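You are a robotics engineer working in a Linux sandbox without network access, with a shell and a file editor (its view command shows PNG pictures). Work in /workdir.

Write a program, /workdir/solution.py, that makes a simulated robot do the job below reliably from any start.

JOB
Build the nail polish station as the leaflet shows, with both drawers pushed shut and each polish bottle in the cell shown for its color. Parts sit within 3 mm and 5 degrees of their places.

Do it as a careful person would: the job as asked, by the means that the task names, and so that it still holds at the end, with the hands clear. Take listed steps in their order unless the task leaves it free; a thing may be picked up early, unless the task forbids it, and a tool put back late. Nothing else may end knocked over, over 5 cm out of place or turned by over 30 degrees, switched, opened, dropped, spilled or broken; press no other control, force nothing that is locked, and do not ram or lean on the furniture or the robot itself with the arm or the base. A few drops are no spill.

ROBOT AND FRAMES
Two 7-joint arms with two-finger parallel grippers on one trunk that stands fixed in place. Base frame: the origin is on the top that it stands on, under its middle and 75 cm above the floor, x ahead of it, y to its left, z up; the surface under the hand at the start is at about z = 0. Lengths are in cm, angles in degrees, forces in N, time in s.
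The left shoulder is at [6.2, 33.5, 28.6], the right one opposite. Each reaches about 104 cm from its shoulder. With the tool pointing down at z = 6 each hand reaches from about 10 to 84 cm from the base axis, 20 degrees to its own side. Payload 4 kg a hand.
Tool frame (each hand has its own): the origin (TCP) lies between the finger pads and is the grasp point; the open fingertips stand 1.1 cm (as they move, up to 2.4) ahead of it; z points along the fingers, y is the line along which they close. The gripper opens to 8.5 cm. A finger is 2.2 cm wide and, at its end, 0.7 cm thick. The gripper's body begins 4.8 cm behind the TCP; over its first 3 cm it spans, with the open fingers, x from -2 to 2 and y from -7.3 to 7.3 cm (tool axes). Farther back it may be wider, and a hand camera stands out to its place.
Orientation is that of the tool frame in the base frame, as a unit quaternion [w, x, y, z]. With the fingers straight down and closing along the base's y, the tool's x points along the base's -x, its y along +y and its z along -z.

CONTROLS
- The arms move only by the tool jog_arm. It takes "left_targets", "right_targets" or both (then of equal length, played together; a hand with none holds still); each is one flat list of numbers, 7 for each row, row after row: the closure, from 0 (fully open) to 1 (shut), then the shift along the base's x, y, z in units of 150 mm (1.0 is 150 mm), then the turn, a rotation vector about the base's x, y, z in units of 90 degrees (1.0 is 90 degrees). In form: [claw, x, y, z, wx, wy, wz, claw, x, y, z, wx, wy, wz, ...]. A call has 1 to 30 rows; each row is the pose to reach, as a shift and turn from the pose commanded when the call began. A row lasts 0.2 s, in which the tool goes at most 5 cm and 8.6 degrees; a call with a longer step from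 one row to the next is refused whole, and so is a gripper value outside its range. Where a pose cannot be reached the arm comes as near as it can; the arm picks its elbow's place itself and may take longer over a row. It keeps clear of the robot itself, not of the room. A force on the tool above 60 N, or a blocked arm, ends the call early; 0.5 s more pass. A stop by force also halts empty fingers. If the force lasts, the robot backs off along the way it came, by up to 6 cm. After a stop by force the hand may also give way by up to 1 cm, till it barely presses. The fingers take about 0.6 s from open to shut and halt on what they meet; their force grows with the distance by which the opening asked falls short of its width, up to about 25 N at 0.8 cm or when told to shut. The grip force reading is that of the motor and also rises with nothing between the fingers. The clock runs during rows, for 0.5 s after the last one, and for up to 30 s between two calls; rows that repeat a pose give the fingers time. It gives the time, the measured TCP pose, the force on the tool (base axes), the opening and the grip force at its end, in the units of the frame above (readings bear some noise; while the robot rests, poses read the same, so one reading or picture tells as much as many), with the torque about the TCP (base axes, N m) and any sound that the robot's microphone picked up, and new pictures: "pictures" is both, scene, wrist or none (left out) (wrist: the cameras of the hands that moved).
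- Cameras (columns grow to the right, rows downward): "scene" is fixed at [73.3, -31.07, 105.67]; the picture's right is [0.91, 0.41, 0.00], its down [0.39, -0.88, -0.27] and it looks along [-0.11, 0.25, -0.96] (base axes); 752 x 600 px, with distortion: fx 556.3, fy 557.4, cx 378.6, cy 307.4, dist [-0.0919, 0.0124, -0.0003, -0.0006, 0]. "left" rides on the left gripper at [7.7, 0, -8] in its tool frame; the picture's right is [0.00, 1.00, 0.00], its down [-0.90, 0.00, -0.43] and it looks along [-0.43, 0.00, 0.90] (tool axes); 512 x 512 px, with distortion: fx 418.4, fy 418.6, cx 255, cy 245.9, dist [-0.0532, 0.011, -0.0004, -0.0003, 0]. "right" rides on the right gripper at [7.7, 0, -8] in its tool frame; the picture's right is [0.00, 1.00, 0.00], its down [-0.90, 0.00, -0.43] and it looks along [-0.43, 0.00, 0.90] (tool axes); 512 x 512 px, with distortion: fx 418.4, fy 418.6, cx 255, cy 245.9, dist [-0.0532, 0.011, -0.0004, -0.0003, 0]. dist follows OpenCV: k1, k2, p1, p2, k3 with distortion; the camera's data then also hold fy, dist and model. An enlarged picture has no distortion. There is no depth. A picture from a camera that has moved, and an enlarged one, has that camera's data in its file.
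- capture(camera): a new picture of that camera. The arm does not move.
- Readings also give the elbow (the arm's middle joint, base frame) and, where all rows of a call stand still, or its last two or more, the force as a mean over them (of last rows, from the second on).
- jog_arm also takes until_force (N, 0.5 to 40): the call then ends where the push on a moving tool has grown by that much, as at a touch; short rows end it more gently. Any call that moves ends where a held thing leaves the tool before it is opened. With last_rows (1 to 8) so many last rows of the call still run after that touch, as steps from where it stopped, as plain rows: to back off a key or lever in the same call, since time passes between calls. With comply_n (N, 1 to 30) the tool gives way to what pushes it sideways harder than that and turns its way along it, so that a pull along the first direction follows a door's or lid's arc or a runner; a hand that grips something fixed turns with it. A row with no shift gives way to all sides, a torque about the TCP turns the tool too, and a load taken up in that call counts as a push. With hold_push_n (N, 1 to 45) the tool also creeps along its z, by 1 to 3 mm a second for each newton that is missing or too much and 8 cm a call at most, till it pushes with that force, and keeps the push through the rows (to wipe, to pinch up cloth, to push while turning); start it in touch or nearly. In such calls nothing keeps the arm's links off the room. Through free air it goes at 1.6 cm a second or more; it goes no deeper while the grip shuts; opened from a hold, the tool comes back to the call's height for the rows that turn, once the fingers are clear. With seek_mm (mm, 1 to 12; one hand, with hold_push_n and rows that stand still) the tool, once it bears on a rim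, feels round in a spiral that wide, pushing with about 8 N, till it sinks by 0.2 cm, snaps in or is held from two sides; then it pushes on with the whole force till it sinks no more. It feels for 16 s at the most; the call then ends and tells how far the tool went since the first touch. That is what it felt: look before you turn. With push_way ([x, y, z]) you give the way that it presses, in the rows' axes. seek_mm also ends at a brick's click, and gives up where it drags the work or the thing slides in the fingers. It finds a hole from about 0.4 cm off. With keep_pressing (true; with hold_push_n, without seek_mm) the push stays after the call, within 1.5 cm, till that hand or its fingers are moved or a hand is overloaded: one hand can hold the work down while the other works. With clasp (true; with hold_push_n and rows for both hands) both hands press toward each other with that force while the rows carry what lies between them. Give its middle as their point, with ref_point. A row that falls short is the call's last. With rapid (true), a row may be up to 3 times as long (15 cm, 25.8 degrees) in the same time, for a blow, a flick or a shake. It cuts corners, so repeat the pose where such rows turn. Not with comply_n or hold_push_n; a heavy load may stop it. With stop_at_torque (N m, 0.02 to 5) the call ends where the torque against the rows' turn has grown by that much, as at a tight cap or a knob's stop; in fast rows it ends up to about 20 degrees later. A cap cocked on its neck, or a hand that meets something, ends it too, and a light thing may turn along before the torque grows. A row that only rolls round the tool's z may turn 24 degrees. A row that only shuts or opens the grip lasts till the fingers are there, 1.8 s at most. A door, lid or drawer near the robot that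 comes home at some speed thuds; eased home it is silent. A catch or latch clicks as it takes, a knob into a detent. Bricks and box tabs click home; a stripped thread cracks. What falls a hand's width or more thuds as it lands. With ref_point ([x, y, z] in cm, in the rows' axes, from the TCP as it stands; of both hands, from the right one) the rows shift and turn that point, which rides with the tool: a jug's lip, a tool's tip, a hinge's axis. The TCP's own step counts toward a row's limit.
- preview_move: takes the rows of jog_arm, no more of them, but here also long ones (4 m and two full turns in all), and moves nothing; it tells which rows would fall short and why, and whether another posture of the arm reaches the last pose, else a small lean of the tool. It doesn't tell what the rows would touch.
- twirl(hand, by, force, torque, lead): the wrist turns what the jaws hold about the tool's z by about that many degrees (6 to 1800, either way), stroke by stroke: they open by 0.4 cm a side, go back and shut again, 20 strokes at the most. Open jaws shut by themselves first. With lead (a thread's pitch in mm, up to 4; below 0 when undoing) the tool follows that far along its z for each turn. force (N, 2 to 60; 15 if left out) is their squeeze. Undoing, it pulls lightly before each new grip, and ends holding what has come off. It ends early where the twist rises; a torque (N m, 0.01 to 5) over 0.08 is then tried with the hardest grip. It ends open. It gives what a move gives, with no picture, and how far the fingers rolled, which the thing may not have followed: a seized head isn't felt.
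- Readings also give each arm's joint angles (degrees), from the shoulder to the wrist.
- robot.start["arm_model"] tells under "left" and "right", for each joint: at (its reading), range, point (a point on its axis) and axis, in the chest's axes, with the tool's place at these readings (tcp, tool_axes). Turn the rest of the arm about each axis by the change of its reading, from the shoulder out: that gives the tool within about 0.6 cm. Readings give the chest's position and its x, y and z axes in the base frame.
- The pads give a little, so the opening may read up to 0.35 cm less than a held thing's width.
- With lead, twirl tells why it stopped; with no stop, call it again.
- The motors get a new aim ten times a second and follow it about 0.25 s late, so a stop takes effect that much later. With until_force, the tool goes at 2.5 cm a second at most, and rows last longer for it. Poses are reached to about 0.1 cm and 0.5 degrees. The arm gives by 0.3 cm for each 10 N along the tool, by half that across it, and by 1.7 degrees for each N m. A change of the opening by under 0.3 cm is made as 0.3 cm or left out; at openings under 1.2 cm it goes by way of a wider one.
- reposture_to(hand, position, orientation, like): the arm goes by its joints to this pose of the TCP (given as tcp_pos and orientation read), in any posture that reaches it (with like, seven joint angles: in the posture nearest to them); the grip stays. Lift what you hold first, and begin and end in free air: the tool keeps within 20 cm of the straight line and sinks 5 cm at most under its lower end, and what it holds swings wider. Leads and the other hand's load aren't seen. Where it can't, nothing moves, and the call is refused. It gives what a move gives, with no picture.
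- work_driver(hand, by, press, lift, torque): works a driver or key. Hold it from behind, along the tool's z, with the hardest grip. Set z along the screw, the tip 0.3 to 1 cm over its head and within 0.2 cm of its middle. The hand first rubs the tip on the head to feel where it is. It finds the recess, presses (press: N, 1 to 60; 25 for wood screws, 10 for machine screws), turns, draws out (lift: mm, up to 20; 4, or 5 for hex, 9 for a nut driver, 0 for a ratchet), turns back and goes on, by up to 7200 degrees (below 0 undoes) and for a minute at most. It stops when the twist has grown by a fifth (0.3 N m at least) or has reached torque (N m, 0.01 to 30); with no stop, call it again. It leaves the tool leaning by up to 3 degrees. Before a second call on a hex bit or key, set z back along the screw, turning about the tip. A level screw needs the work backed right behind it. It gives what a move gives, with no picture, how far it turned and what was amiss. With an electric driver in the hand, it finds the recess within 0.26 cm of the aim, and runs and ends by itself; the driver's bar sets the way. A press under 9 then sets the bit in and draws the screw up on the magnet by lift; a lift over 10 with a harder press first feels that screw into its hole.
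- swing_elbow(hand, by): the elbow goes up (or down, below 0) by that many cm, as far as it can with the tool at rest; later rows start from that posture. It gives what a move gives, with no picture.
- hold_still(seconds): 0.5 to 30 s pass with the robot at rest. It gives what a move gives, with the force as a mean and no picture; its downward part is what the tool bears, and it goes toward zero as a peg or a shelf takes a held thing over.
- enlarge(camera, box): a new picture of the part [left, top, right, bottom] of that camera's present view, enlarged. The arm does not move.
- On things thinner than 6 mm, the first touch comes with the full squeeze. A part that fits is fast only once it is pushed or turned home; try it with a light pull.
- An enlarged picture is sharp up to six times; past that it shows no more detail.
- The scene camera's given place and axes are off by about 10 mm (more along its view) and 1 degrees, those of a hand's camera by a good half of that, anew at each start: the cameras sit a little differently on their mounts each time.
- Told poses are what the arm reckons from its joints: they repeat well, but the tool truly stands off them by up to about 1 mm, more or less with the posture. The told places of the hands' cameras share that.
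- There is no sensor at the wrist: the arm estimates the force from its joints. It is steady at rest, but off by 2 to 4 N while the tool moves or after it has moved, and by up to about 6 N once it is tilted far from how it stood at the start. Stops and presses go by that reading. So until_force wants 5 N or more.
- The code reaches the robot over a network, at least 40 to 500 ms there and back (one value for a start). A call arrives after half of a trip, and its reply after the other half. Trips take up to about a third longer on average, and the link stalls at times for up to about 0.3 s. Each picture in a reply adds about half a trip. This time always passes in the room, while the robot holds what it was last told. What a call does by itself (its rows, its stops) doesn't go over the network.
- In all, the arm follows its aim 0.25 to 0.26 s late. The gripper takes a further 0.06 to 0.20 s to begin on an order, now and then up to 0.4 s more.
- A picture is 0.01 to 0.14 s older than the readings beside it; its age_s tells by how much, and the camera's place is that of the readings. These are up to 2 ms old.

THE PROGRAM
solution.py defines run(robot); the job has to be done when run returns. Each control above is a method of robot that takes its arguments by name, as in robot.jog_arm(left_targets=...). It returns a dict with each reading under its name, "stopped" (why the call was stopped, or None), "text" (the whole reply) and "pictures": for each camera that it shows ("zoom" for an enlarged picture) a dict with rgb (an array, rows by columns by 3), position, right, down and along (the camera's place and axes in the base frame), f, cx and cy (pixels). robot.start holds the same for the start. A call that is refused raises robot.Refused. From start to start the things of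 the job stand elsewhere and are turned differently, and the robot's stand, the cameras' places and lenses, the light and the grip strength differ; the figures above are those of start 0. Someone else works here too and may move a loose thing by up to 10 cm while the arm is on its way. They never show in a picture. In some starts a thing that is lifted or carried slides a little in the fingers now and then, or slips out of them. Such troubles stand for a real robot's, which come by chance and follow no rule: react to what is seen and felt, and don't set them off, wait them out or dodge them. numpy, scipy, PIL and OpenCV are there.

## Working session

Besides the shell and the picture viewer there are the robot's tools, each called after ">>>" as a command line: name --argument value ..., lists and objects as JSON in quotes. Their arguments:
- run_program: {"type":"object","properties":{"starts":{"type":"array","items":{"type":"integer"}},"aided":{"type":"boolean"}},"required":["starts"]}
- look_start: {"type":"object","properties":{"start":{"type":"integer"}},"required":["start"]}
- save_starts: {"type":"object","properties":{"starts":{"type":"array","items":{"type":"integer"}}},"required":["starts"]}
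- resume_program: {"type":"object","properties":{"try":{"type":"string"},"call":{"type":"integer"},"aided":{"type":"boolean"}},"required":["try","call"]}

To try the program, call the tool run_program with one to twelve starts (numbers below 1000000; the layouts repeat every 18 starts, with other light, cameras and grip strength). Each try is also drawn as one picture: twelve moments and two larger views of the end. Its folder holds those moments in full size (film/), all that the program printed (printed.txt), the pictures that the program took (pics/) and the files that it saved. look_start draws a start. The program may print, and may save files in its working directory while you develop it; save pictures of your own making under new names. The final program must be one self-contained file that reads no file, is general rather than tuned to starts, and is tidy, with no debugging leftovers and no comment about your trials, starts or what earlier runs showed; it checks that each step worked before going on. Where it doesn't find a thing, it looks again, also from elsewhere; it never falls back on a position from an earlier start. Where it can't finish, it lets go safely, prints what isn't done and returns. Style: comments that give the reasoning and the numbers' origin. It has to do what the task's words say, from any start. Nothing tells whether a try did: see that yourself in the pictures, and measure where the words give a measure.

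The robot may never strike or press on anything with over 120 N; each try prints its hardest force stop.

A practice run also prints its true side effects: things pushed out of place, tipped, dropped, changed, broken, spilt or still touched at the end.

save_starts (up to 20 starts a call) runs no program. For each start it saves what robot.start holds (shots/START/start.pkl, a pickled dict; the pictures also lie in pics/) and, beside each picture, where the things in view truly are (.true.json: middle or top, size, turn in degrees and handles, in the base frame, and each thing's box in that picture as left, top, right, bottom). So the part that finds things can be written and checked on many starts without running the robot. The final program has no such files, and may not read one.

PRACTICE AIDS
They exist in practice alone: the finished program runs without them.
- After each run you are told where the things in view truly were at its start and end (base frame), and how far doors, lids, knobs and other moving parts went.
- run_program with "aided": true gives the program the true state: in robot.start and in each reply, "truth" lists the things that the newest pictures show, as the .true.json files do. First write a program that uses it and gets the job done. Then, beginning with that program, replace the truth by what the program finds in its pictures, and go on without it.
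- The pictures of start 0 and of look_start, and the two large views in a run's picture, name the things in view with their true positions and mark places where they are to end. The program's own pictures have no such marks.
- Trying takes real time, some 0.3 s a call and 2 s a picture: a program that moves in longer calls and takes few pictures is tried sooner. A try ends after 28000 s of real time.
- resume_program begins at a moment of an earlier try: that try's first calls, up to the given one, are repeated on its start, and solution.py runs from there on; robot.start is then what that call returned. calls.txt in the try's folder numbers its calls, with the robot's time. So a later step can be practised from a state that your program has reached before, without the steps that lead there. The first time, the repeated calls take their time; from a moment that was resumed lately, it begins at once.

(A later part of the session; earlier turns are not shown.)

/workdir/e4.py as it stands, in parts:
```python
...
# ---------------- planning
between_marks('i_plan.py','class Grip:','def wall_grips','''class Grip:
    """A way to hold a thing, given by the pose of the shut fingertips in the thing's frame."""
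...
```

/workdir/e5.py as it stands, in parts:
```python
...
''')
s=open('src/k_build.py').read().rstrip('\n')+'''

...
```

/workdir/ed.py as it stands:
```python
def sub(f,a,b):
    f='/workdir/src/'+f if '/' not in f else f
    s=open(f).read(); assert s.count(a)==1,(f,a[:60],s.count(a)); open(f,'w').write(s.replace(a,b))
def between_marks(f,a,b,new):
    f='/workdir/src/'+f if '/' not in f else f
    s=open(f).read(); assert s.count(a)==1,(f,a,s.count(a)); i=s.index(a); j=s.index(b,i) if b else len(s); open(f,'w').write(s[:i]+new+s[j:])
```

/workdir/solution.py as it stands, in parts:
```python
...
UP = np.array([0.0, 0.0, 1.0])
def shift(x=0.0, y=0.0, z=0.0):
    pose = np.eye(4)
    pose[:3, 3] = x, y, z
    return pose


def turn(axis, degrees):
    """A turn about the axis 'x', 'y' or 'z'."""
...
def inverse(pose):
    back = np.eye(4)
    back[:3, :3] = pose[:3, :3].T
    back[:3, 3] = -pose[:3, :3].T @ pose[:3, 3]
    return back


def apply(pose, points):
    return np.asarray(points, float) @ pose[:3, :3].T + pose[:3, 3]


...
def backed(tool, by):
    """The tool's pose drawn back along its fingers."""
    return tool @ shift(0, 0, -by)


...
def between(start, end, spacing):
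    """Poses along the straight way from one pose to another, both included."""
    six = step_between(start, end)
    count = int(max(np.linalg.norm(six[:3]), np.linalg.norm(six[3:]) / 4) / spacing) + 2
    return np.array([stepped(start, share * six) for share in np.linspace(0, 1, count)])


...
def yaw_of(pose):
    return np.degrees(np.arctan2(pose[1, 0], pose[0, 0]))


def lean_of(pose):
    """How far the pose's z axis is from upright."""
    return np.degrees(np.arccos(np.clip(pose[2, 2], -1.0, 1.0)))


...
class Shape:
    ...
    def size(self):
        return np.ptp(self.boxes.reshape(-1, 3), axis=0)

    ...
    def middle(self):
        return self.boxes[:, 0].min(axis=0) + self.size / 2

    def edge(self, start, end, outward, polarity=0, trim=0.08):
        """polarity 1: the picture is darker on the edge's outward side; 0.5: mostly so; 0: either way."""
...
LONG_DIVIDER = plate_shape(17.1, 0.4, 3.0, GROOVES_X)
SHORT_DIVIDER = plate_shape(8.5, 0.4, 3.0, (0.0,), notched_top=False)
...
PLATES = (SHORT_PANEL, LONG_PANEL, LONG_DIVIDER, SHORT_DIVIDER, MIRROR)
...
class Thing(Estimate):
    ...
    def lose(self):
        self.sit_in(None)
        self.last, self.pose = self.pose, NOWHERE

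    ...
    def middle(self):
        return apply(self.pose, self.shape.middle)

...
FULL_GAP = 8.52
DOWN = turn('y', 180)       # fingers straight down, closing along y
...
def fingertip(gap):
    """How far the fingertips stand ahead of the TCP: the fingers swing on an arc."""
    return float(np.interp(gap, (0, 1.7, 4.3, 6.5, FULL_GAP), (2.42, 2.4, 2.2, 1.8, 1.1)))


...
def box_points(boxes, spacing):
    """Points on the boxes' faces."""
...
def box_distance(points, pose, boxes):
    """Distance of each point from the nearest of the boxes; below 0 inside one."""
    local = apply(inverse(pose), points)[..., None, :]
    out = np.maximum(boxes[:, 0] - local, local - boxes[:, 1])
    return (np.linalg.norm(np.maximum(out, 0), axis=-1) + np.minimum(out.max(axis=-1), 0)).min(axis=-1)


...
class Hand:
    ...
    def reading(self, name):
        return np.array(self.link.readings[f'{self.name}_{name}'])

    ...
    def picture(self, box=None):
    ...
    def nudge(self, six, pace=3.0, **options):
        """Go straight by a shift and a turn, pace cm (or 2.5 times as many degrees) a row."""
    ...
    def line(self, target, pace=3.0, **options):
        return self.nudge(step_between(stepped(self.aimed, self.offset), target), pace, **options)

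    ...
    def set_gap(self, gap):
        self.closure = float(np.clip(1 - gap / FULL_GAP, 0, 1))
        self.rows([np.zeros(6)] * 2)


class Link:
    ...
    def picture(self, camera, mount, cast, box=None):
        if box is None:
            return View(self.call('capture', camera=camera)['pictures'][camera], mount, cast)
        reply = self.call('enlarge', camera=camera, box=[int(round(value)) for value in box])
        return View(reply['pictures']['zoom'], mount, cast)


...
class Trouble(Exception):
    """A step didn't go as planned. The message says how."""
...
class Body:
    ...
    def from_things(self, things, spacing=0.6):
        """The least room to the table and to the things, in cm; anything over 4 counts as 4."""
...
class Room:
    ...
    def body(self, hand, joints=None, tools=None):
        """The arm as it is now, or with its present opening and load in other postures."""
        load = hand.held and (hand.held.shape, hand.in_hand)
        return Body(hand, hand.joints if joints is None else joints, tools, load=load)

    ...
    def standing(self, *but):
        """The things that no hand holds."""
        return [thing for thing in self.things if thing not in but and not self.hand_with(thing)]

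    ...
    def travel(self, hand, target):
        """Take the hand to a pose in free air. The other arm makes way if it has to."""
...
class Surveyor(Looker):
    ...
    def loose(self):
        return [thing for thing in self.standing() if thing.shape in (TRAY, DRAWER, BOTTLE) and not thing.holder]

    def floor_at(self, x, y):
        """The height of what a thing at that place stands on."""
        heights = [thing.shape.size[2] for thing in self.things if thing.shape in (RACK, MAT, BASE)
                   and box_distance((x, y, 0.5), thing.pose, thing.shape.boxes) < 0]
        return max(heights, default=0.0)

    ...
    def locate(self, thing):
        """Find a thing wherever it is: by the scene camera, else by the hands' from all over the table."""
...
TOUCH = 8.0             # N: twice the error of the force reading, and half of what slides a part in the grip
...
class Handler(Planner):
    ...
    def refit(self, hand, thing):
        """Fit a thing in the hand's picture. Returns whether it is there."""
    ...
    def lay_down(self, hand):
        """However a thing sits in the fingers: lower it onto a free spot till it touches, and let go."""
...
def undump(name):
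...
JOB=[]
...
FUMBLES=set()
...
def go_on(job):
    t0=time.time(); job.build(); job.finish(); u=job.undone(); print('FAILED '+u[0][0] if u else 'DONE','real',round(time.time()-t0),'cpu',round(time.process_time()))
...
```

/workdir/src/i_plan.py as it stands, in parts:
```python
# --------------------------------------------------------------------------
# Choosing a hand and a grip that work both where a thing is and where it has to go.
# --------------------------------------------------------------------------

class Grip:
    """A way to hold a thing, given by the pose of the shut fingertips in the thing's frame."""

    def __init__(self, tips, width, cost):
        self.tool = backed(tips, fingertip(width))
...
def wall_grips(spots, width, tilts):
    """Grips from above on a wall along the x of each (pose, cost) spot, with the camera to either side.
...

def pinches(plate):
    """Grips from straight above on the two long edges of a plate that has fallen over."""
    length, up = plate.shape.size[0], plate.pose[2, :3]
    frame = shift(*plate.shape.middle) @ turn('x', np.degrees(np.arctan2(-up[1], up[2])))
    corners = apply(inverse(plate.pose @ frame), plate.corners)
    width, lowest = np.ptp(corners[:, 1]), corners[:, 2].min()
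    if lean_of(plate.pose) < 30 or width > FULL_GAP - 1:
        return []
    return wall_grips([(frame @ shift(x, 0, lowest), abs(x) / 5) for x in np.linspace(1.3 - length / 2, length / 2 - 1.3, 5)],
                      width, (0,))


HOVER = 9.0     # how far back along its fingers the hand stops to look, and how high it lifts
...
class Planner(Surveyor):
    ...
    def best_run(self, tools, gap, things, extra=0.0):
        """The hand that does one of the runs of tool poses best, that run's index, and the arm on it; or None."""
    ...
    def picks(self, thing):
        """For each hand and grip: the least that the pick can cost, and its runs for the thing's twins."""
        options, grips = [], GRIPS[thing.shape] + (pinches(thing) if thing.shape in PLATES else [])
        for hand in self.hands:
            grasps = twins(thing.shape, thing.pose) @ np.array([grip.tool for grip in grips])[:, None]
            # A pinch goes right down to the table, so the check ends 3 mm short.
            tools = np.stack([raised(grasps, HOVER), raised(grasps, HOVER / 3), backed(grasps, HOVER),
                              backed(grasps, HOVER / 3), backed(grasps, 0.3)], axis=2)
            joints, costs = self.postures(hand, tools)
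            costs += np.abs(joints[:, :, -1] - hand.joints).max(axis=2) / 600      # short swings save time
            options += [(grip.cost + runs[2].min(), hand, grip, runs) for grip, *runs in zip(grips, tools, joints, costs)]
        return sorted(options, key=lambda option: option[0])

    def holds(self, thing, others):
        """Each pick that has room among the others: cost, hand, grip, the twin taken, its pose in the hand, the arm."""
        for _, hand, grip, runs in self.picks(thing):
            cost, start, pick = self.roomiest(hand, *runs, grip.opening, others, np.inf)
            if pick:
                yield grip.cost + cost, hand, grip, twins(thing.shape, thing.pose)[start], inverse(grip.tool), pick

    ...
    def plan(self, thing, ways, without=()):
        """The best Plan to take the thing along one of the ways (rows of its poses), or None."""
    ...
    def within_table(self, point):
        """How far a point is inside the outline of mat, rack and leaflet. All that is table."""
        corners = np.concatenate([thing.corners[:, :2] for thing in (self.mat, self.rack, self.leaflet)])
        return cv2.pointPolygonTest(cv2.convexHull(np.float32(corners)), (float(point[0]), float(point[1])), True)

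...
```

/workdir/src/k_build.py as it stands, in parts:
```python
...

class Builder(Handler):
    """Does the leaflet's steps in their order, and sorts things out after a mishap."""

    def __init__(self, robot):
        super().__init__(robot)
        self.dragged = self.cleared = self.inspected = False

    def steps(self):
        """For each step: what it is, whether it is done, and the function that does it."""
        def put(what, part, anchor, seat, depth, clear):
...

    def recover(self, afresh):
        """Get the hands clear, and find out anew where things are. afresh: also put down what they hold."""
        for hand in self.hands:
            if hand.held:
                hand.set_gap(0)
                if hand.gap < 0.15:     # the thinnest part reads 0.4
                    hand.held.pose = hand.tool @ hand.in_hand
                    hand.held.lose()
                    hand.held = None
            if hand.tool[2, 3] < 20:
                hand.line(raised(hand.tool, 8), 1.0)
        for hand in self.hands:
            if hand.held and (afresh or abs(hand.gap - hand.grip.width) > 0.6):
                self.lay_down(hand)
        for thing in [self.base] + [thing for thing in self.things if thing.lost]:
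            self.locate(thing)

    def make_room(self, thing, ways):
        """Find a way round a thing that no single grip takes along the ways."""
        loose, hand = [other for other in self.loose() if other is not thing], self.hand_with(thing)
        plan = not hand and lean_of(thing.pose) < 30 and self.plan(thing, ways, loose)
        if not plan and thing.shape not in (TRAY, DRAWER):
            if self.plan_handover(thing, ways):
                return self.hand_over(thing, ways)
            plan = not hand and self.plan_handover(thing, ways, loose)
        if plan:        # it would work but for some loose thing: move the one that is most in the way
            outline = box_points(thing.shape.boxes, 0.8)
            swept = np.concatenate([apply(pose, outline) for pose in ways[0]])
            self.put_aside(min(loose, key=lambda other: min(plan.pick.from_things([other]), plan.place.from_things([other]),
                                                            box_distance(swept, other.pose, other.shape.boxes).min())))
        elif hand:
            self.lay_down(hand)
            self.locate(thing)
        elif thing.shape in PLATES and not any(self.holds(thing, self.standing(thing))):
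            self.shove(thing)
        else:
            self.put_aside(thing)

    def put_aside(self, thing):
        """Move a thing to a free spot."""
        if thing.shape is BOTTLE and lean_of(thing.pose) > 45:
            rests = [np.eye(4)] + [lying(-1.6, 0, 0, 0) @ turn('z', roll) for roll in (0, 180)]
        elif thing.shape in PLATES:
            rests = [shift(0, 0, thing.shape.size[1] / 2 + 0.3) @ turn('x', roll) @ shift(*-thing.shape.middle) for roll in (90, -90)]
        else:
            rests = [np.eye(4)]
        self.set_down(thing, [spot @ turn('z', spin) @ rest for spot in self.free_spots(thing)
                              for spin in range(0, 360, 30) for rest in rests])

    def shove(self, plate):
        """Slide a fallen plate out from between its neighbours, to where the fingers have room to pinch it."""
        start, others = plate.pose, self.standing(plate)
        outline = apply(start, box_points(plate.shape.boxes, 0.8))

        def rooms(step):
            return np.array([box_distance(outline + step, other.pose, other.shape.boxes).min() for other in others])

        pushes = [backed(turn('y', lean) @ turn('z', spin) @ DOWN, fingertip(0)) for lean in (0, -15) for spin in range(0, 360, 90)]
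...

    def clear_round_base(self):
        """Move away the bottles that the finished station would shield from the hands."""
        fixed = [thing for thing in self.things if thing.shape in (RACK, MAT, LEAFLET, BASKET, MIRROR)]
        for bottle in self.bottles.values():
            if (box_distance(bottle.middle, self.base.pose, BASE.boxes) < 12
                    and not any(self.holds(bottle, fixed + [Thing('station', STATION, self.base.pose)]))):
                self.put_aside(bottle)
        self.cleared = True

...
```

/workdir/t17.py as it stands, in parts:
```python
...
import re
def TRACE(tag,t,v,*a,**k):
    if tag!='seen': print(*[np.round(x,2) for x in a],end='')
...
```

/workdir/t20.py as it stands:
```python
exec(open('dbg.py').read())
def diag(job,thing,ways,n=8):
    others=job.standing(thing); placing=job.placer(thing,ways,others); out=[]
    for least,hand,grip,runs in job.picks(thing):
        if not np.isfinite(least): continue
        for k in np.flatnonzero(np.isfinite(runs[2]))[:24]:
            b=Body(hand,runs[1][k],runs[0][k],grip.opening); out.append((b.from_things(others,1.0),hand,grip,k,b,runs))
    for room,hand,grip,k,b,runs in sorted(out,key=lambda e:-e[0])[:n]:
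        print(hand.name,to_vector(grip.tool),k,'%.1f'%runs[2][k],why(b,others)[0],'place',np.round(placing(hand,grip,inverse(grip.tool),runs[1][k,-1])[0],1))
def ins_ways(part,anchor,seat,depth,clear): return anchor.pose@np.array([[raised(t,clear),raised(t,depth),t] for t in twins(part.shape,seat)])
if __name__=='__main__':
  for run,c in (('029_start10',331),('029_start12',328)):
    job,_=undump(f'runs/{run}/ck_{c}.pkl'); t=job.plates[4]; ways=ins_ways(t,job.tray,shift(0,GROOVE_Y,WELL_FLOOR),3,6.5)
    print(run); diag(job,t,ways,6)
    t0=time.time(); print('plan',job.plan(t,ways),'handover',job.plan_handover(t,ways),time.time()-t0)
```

View /workdir/v/a.jpg

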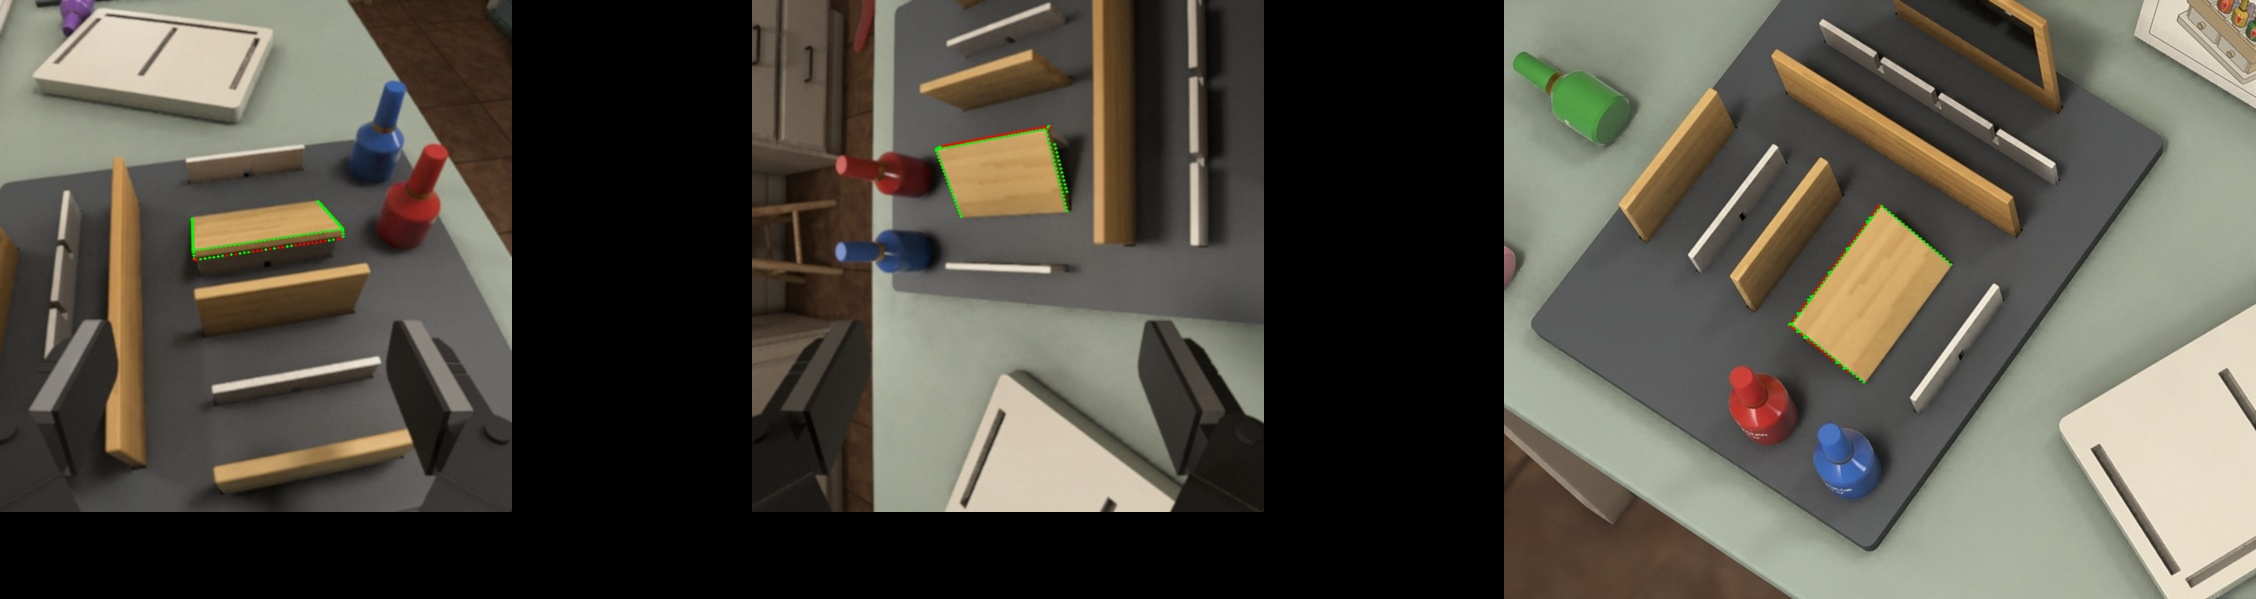

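```bash
cd /workdir && python - <<'E'
exec(open('ed.py').read())
sub('i_plan.py','''def pinches(plate):
    """Grips from straight above on the two long edges of a plate that has fallen over."""
    length, up = plate.shape.size[0], plate.pose[2, :3]
    frame = shift(*plate.shape.middle) @ turn('x', np.degrees(np.arctan2(-up[1], up[2])))
    corners = apply(inverse(plate.pose @ frame), plate.corners)
    width, lowest = np.ptp(corners[:, 1]), corners[:, 2].min()
    if lean_of(plate.pose) < 30 or width > FULL_GAP - 1:
        return []
    return wall_grips([(frame @ shift(x, 0, lowest), abs(x) / 5) for x in np.linspace(1.3 - length / 2, length / 2 - 1.3, 5)],
                      width, (0,))
''','''def pinches(plate, floor):
    """Grips from above on the two long edges of a plate that has fallen over."""
    length, up = plate.shape.size[0], plate.pose[2, :3]
    frame = shift(*plate.shape.middle) @ turn('x', np.degrees(np.arctan2(-up[1], up[2])))
    width, sunk = np.ptp(apply(inverse(plate.pose @ frame), plate.corners)[:, 1]), floor - plate.corners[:, 2].min()
    if lean_of(plate.pose) < 30 or width > FULL_GAP - 1 or sunk > 0.3:      # an edge down in a slot gives no hold
        return []
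    depth = plate.corners[:, 2].min() + max(sunk, 0) - plate.middle[2]
    return wall_grips([(frame @ shift(x, 0, depth), abs(x) / 5) for x in np.linspace(0.8 - length / 2, length / 2 - 0.8, 7)],
                      width, (0,))
''')
sub('i_plan.py',"(pinches(thing) if thing.shape in PLATES else [])","(pinches(thing, self.floor_at(*thing.middle[:2])) if thing.shape in PLATES else [])")
# split off the tidying methods into their own class
s=open('src/k_build.py').read()
i=s.index('    def recover(self, afresh):'); j=s.index('    def clear_round_base(self):')
block=s[i:j]; open('src/k_build.py','w').write((s[:i]+s[j:]).replace('class Builder(Handler):','class Builder(Mender):').replace('''"""Does the leaflet's steps in their order, and sorts things out after a mishap."""''','''"""Does the leaflet's steps in their order."""'''))
open('src/k_mend.py','w').write('''# --------------------------------------------------------------------------
# Sorting things out after a mishap, or when something is in the way.
# --------------------------------------------------------------------------

class Mender(Handler):
    """Gets things back into a state from which the next step can be done."""

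'''+block+'\n')
import os; os.rename('src/k_build.py','src/l_build.py')
between_marks('k_mend.py','''        if plan:        # it would work''','''    def put_aside''','''        if plan:        # it would work but for some loose thing
            self.put_aside(self.most_in_way(thing, ways[0], [plan.pick, plan.place])[1])
        elif hand:
            self.lay_down(hand)
            self.locate(thing)
        elif thing.shape not in PLATES or any(self.holds(thing, self.standing(thing))):
            self.put_aside(thing)
        elif not (self.use_another(thing) or self.stand_up(thing) or self.shove(thing)):
            thing.lose()
            raise Trouble(f'the fingers cannot get at the {thing.name}')

    def most_in_way(self, thing, poses, bodies):
        """The loose thing that leaves the least room to a thing at these poses and to the arm: that room, and it."""
        swept = np.concatenate([apply(pose, box_points(thing.shape.boxes, 0.8)) for pose in poses])
        rooms = [(min(box_distance(swept, other.pose, other.shape.boxes).min(), *(body.from_things([other]) for body in bodies)), other)
                 for other in self.loose() if other is not thing]
        return min(rooms, key=lambda entry: entry[0], default=(np.inf, None))

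''')
between_marks('k_mend.py','''    def shove(self''',None,'''    def use_another(self, plate):
        """Let a plate of the same kind from the rack take a fallen one's turn, which leaves more room round it."""
        for other in self.rack.riders:
            if other.shape is plate.shape and not plate.holder and any(self.holds(other, self.standing(other))):
                i, j = self.plates.index(plate), self.plates.index(other)
                self.plates[i], self.plates[j] = other, plate
                return True
        return False

    def stand_up(self, plate):
        """Tip a leaning plate back onto its foot, with an open finger under its raised edge. False if that can't be."""
        length, thickness, _ = plate.shape.size
        face = plate.pose[:3, 1] * np.sign(plate.pose[2, 1])
        frame = shift(*plate.middle[:2]) @ turn('z', np.degrees(np.arctan2(face[1], face[0])))      # x points to the foot
        corners = apply(inverse(frame), plate.corners)
        (x, _, z), foot = corners[np.argsort(corners[:, 0])[:2]].mean(axis=0), corners[:, 0].max() - thickness
        if z < corners[:, 2].min() + 1.2:
            return False
        # The pad leans back like a plough, so the edge rides up it. It rises over what the plate rests on.
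        stages = [shift(x - 0.7, 0, z + 7), shift(x - 0.7, 0, z - 0.6), shift(x + 0.1, 0, z - 0.25), shift(x + 1.1, 0, z + 0.5),
                  shift(foot, 0, z + 0.5)]
        ploughs = [(backed(shift(0, y) @ turn('y', -lean) @ shift(FULL_GAP / 2) @ turn('z', flip) @ DOWN, fingertip(FULL_GAP)),
                    abs(y) / 5 + (30 - lean) / 8)
                   for y in (0, 0.6 - length / 2, length / 2 - 0.6) for lean in (30, 20, 10) for flip in (-90, 90)]
        runs = np.array([[frame @ stage @ plough for stage in stages] for plough, _ in ploughs])
        others = [other for other in self.standing(plate) if other.shape not in (SHORT_DIVIDER, LONG_DIVIDER)]
        found = self.best_run(runs, FULL_GAP, others, np.array([cost for _, cost in ploughs]))
        TRACE('stand', plate, [], found and found[1])  # DEV
        if not found:
            return False
        hand, (above, *poses) = found[0], runs[found[1]]
        hand.set_gap(FULL_GAP)
        self.travel(hand, above)
        seen = plate.pose
        self.refit(hand, plate)     # the hand's own camera tells best where its fingers have to go
        for pose in poses:
            stopped = hand.line(shift(*(plate.pose - seen)[:3] @ np.r_[plate.shape.middle, 1]) @ pose, 0.5, until_force=TOUCH)
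            TRACE('plough', plate, [self.picture(hand)], stopped and stopped[:20], hand.reading('wrist_force'))  # DEV
            if stopped:
                break
        hand.nudge(HOVER * UP - frame[:3, 0], 0.8)
        self.locate(plate)
        return True

    def shove(self, plate):
        """Slide a fallen plate out from between its neighbours, to where it can be pinched. False if that can't be."""
        start, others = plate.pose, self.standing(plate, *self.loose())
        outline = apply(start, box_points(plate.shape.boxes, 0.8))

        def rooms(step):
            return np.array([box_distance(outline + step, other.pose, other.shape.boxes).min() for other in others])

        pushes = [backed(turn('y', lean) @ turn('z', spin) @ DOWN, fingertip(0)) for lean in (0, -15) for spin in range(0, 360, 90)]
        for distance, quarter in itertools.product((3, 4, 5, 7, 10), range(4)):
            frame = shift(*plate.middle[:2], self.floor_at(*plate.middle[:2])) @ turn('z', yaw_of(start) + 90 * quarter)
            rear, step = apply(inverse(frame), outline)[:, 0].min(), distance * frame[:3, 0]
            # It may rub along what it leans on, but must not run into anything.
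            if any(np.any(rooms(share * step) < np.minimum(rooms(0) - 0.3, 0.2)) for share in (0.25, 0.5, 0.75, 1)):
                continue
            plate.pose = shift(*step) @ start
            hold = self.within_table(plate.middle) > 1.5 and next(self.holds(plate, others), None)
            plate.pose = start
            stages = [shift(rear - 1.8, 0, 8), shift(rear - 1.8, 0, 0.5), shift(rear - 0.9 + distance, 0, 0.5)]
            runs = np.array([[frame @ stage @ push for stage in stages] for push in pushes])
            if found := hold and self.best_run(runs, 0.0, others):
                break
        else:
            return False
        hand, (above, behind, end) = found[0], runs[found[1]]
        room, other = self.most_in_way(plate, between(start, shift(*step) @ start, 2), [found[2], hold[-1]])
        TRACE('shove', plate, [], hand.name, distance, quarter, found[1], room)  # DEV
        if room < 0.3:
            self.put_aside(other)
            return self.shove(plate)
        hand.set_gap(0)
        self.travel(hand, above)
        hand.line(behind, 1.0, until_force=TOUCH)
        # The plate may be only 4 mm thick, so the fingertips feel for the ground and go just over it.
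        hand.nudge((0, 0, -0.9), 0.1, until_force=TOUCH)
        hand.nudge((0, 0, 0.15))
        hand.nudge(end[:3, 3] - behind[:3, 3], 0.5, until_force=TOUCH)
        hand.nudge(HOVER * UP - frame[:3, 0], 1.5)
        plate.pose = shift(*step) @ start
        self.locate(plate)
        return True


''')
E
sed -i 's/TRACE(tag,t,v,\*a,\*\*k):/TRACE(tag,t,v,*a,**k):/' t21.py
cat > t21.py <<'E'
exec(open('t20.py').read().split("if __name__")[0])
class Stop(Exception): pass
def TRACE(tag,t,v,*a,**k):
    print(tag,a); raise Stop
job,_=undump(sorted(glob.glob('runs/029_start13/ck_*.pkl'),key=os.path.getmtime)[-1]); t=job.plates[0]
for k in range(2):
    for f in (job.stand_up,job.shove):
        try: print(f(t))
        except (Stop,Trouble) as e: pass
    for p in job.plates[1:3]: p.lose()
E
python t21.py
cat > drop.py <<'E'
def run(robot):
    job=Builder(robot); JOB.append(job)
    FUMBLES.update({'short panel','long panel','long divider','short divider','drawer','tray'})
    go_on(job)
E
cat > drop1.py <<'E'
def run(robot):
    job=Builder(robot); JOB.append(job)
    FUMBLES.update({'short panel','long panel'})
    _u=job.undone; job.undone=lambda: [u for u in _u() if 'panel' in u[0] or 'room' in u[0] or 'finding' in u[0]]
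    go_on(job)
E
./mk.sh drop1.py; python -c "import ast;ast.parse(open('solution.py').read())"
```

```text
stand (np.int64(5),)
False
stand (np.int64(1),)
False
```

```bash
cd /workdir && ls && cat mk.sh && cat drop1.py && cat drop.py && cat full.py && wc -l src/* && cat devtail.py
```

```text
cat.py
dbg.py
dev.py
devtail.py
drop.py
drop1.py
dv.py
e1.py
e2.py
e3.py
e4.py
e5.py
ed.py
exp.py
full.py
mk.sh
pics
runs
scene_mounts.pkl
shots
solution.py
src
src_024
src_026
src_029
start0
t1.py
t10.py
t11.py
t12.py
t13.py
t14.py
t15.py
t16.py
t17.py
t18.py
t19.py
t2.py
t20.py
t21.py
t3.py
t4.py
t5.py
t6.py
t7.py
t8.py
t9.py
tools.py
top.py
v
xlib.py
#!/bin/sh
# mk.sh [extra files]: development build
cd /workdir; cat src/[a-z]_*.py devtail.py "$@" > solution.py
def run(robot):
    job=Builder(robot); JOB.append(job)
    FUMBLES.update({'short panel','long panel'})
    _u=job.undone; job.undone=lambda: [u for u in _u() if 'panel' in u[0] or 'room' in u[0] or 'finding' in u[0]]
    go_on(job)
def run(robot):
    job=Builder(robot); JOB.append(job)
    FUMBLES.update({'short panel','long panel','long divider','short divider','drawer','tray'})
    go_on(job)
def run(robot):
    job=Builder(robot); JOB.append(job); go_on(job)
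   126 src/a_geom.py
   223 src/b_shapes.py
   314 src/c_vision.py
   259 src/d_arm.py
   172 src/e_room.py
    99 src/f_look.py
   181 src/g_find.py
   304 src/h_survey.py
   263 src/i_plan.py
   364 src/j_handle.py
   148 src/k_mend.py
   253 src/l_build.py
  2706 total
# ---- development only ----
import pickle, time, os
np.set_printoptions(precision=2,suppress=True,linewidth=250,formatter={'float':lambda x:('%.2f'%x).rstrip('0').rstrip('.')})
CALLS=[0]; LOG=[]
_call=Link.call
def _counted(self,name,**k):
    r=_call(self,name,**k); CALLS[0]+=1; return r
Link.call=_counted
def _ls(self): return {k:(v if k!='readings' else {a:b for a,b in v.items() if a!='pictures'}) for k,v in self.__dict__.items() if k!='robot'}
Link.__getstate__=_ls
import io
class _P(pickle.Pickler):
    def reducer_override(self,o):
        if type(o).__name__ in globals() and globals()[type(o).__name__] is type(o) and type(o).__module__==Shape.__module__ and not isinstance(o,BaseException):
            st=o.__getstate__() if type(o) is Link else dict(o.__dict__)
            if type(o) is View: st.pop('smooth',None)
            if isinstance(o,Shape):
                for n,v in globals().items():
                    if v is o: return (eval,(n,))
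            return (eval,('object.__new__(%s)'%type(o).__name__,),st)
        return NotImplemented
def dump(o,name):
    with open(name,'wb') as f: _P(f).dump(o)
class _U(pickle.Unpickler):
    def find_class(self,m,n):
        if n=='eval': return lambda s: eval(s,globals())
        return super().find_class(m,n)
def undump(name):
    with open(name,'rb') as f: o=_U(f).load()
    if isinstance(o,tuple) and hasattr(o[0],'things'):
        if hasattr(o[0],'full_rack'):
            for t in o[0].things: t.seat=t.__dict__.pop('pose'); t.holder=None; t.riders=[]
            for t in getattr(o[0],'plates',[]): t.sit_in(o[0].rack)
            del o[0].full_rack
        o[0].trunk=o[0].things[:3]
        for t in o[0].things: t.__dict__.setdefault('last',NOWHERE)
        for t in getattr(o[0],'drawers',[]):
            for s in DRAWER_SEATS:
                if t.holder and np.array_equal(t.seat,s): t.seat=s
        for h in o[0].hands:
            if not hasattr(h,'aimed'): h.aimed=h.told
            if not hasattr(h,'bent'): h.posture,h.bent=np.zeros(7),h.mount
        for v in getattr(o[0],'lenses',{}).values(): wake(v)
    return o
def wake(v):
    if not hasattr(v,'smooth'): v.smooth=cv2.GaussianBlur(v.rgb.astype(np.float32),(0,0),0.7)
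    return v
def checkpoint(job,label=''):
    dump((job,CALLS[0]),'ck_%d.pkl'%CALLS[0]); TRACE('CK',None,[],label)
def resume(robot,path):
    job,CALLS[0]=undump(path); job.link.robot=robot; job.link.readings.update(robot.start); return job
def overlay(view,things,others=(),scale=1):
    wake(view)
    im=cv2.resize(view.rgb,None,fx=scale,fy=scale,interpolation=cv2.INTER_CUBIC) if scale!=1 else view.rgb.copy()
    for t in things:
        own,px,n,pol=seen_edges(view,t,others)
        if len(own)<1: continue
        off,c=find_edges(view,px,n,pol,3)
        for p,o,cc in zip(px,off,c):
            col=(0,255,0) if abs(o)<1.5 and cc>MIN_CONTRAST else (255,0,0)
            cv2.circle(im,tuple(np.round(((p+.5)*scale-.5)*16).astype(int).tolist()),12,col,-1,cv2.LINE_AA,4)
    return im
def strip(ims,name,n=4):
    h=max(i.shape[0] for i in ims); w=max(i.shape[1] for i in ims); n=min(n,len(ims))
    o=np.zeros(((len(ims)+n-1)//n*h,n*w,3),np.uint8)
    for k,i in enumerate(ims): o[k//n*h:k//n*h+i.shape[0],k%n*w:k%n*w+i.shape[1]]=i
    cv2.imwrite(name,o[...,::-1])
def true_pose(t):
    return shift(t['centre'][0],t['centre'][1],t['foot_top_z'][0])@turn('z',t['yaw'])
NT=[0]; QUIET=set()
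def TRACE(tag,thing,views,*vals,things=None):
    NT[0]+=1; os.makedirs('tr',exist_ok=True)
    with open('trace.txt','a') as f: print(NT[0],'c%d'%CALLS[0],'t%d'%(JOB[0].link.readings['time_s'] if JOB else 0),tag,thing.name if thing else '',*[np.round(v,2) if not isinstance(v,(str,type(None),bool,np.bool_)) else v for v in vals],file=f)
    if views and JOB: strip([overlay(v,things or [thing],JOB[0].things) for v in views],'tr/%03d_%s.jpg'%(NT[0],tag),3)
JOB=[]
FULL_RACK=None
def against_truth(job,tr):
    names={'station base':[job.base],'bamboo tray':[job.tray],'small drawer':job.drawers,'polish bottle':list(job.bottles.values()),'long panel':job.plates[3:4]}
    out=[]
    for t in tr:
        if t['name'] in names:
            m=min(names[t['name']],key=lambda x:np.linalg.norm(x.middle-t['centre']))
            d=m.middle-t['centre']; e='%s %.1f'%(m.name[:3],np.linalg.norm(d))
            if t['name']!='polish bottle': e+='/%.0f'%((yaw_of(m.pose)-t['yaw']+180)%360-180)
            if abs(lean_of(m.pose)-t['tilt'])>2.5: e+=' tilt %.0f/%.0f'%(lean_of(m.pose),t['tilt'])
            out.append(e)
    return ', '.join(out)
FUMBLES=set()
def FUMBLE(job,hand):
    t=hand.held
    if t.name in FUMBLES and not getattr(t,'fumbled',0):
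        t.fumbled=1; hand.set_gap(hand.grip.width+0.6); raise Trouble('(dropped)')
_run=run
def go_on(job):
    t0=time.time(); job.build(); job.finish(); u=job.undone(); print('FAILED '+u[0][0] if u else 'DONE','real',round(time.time()-t0),'cpu',round(time.process_time()))
```

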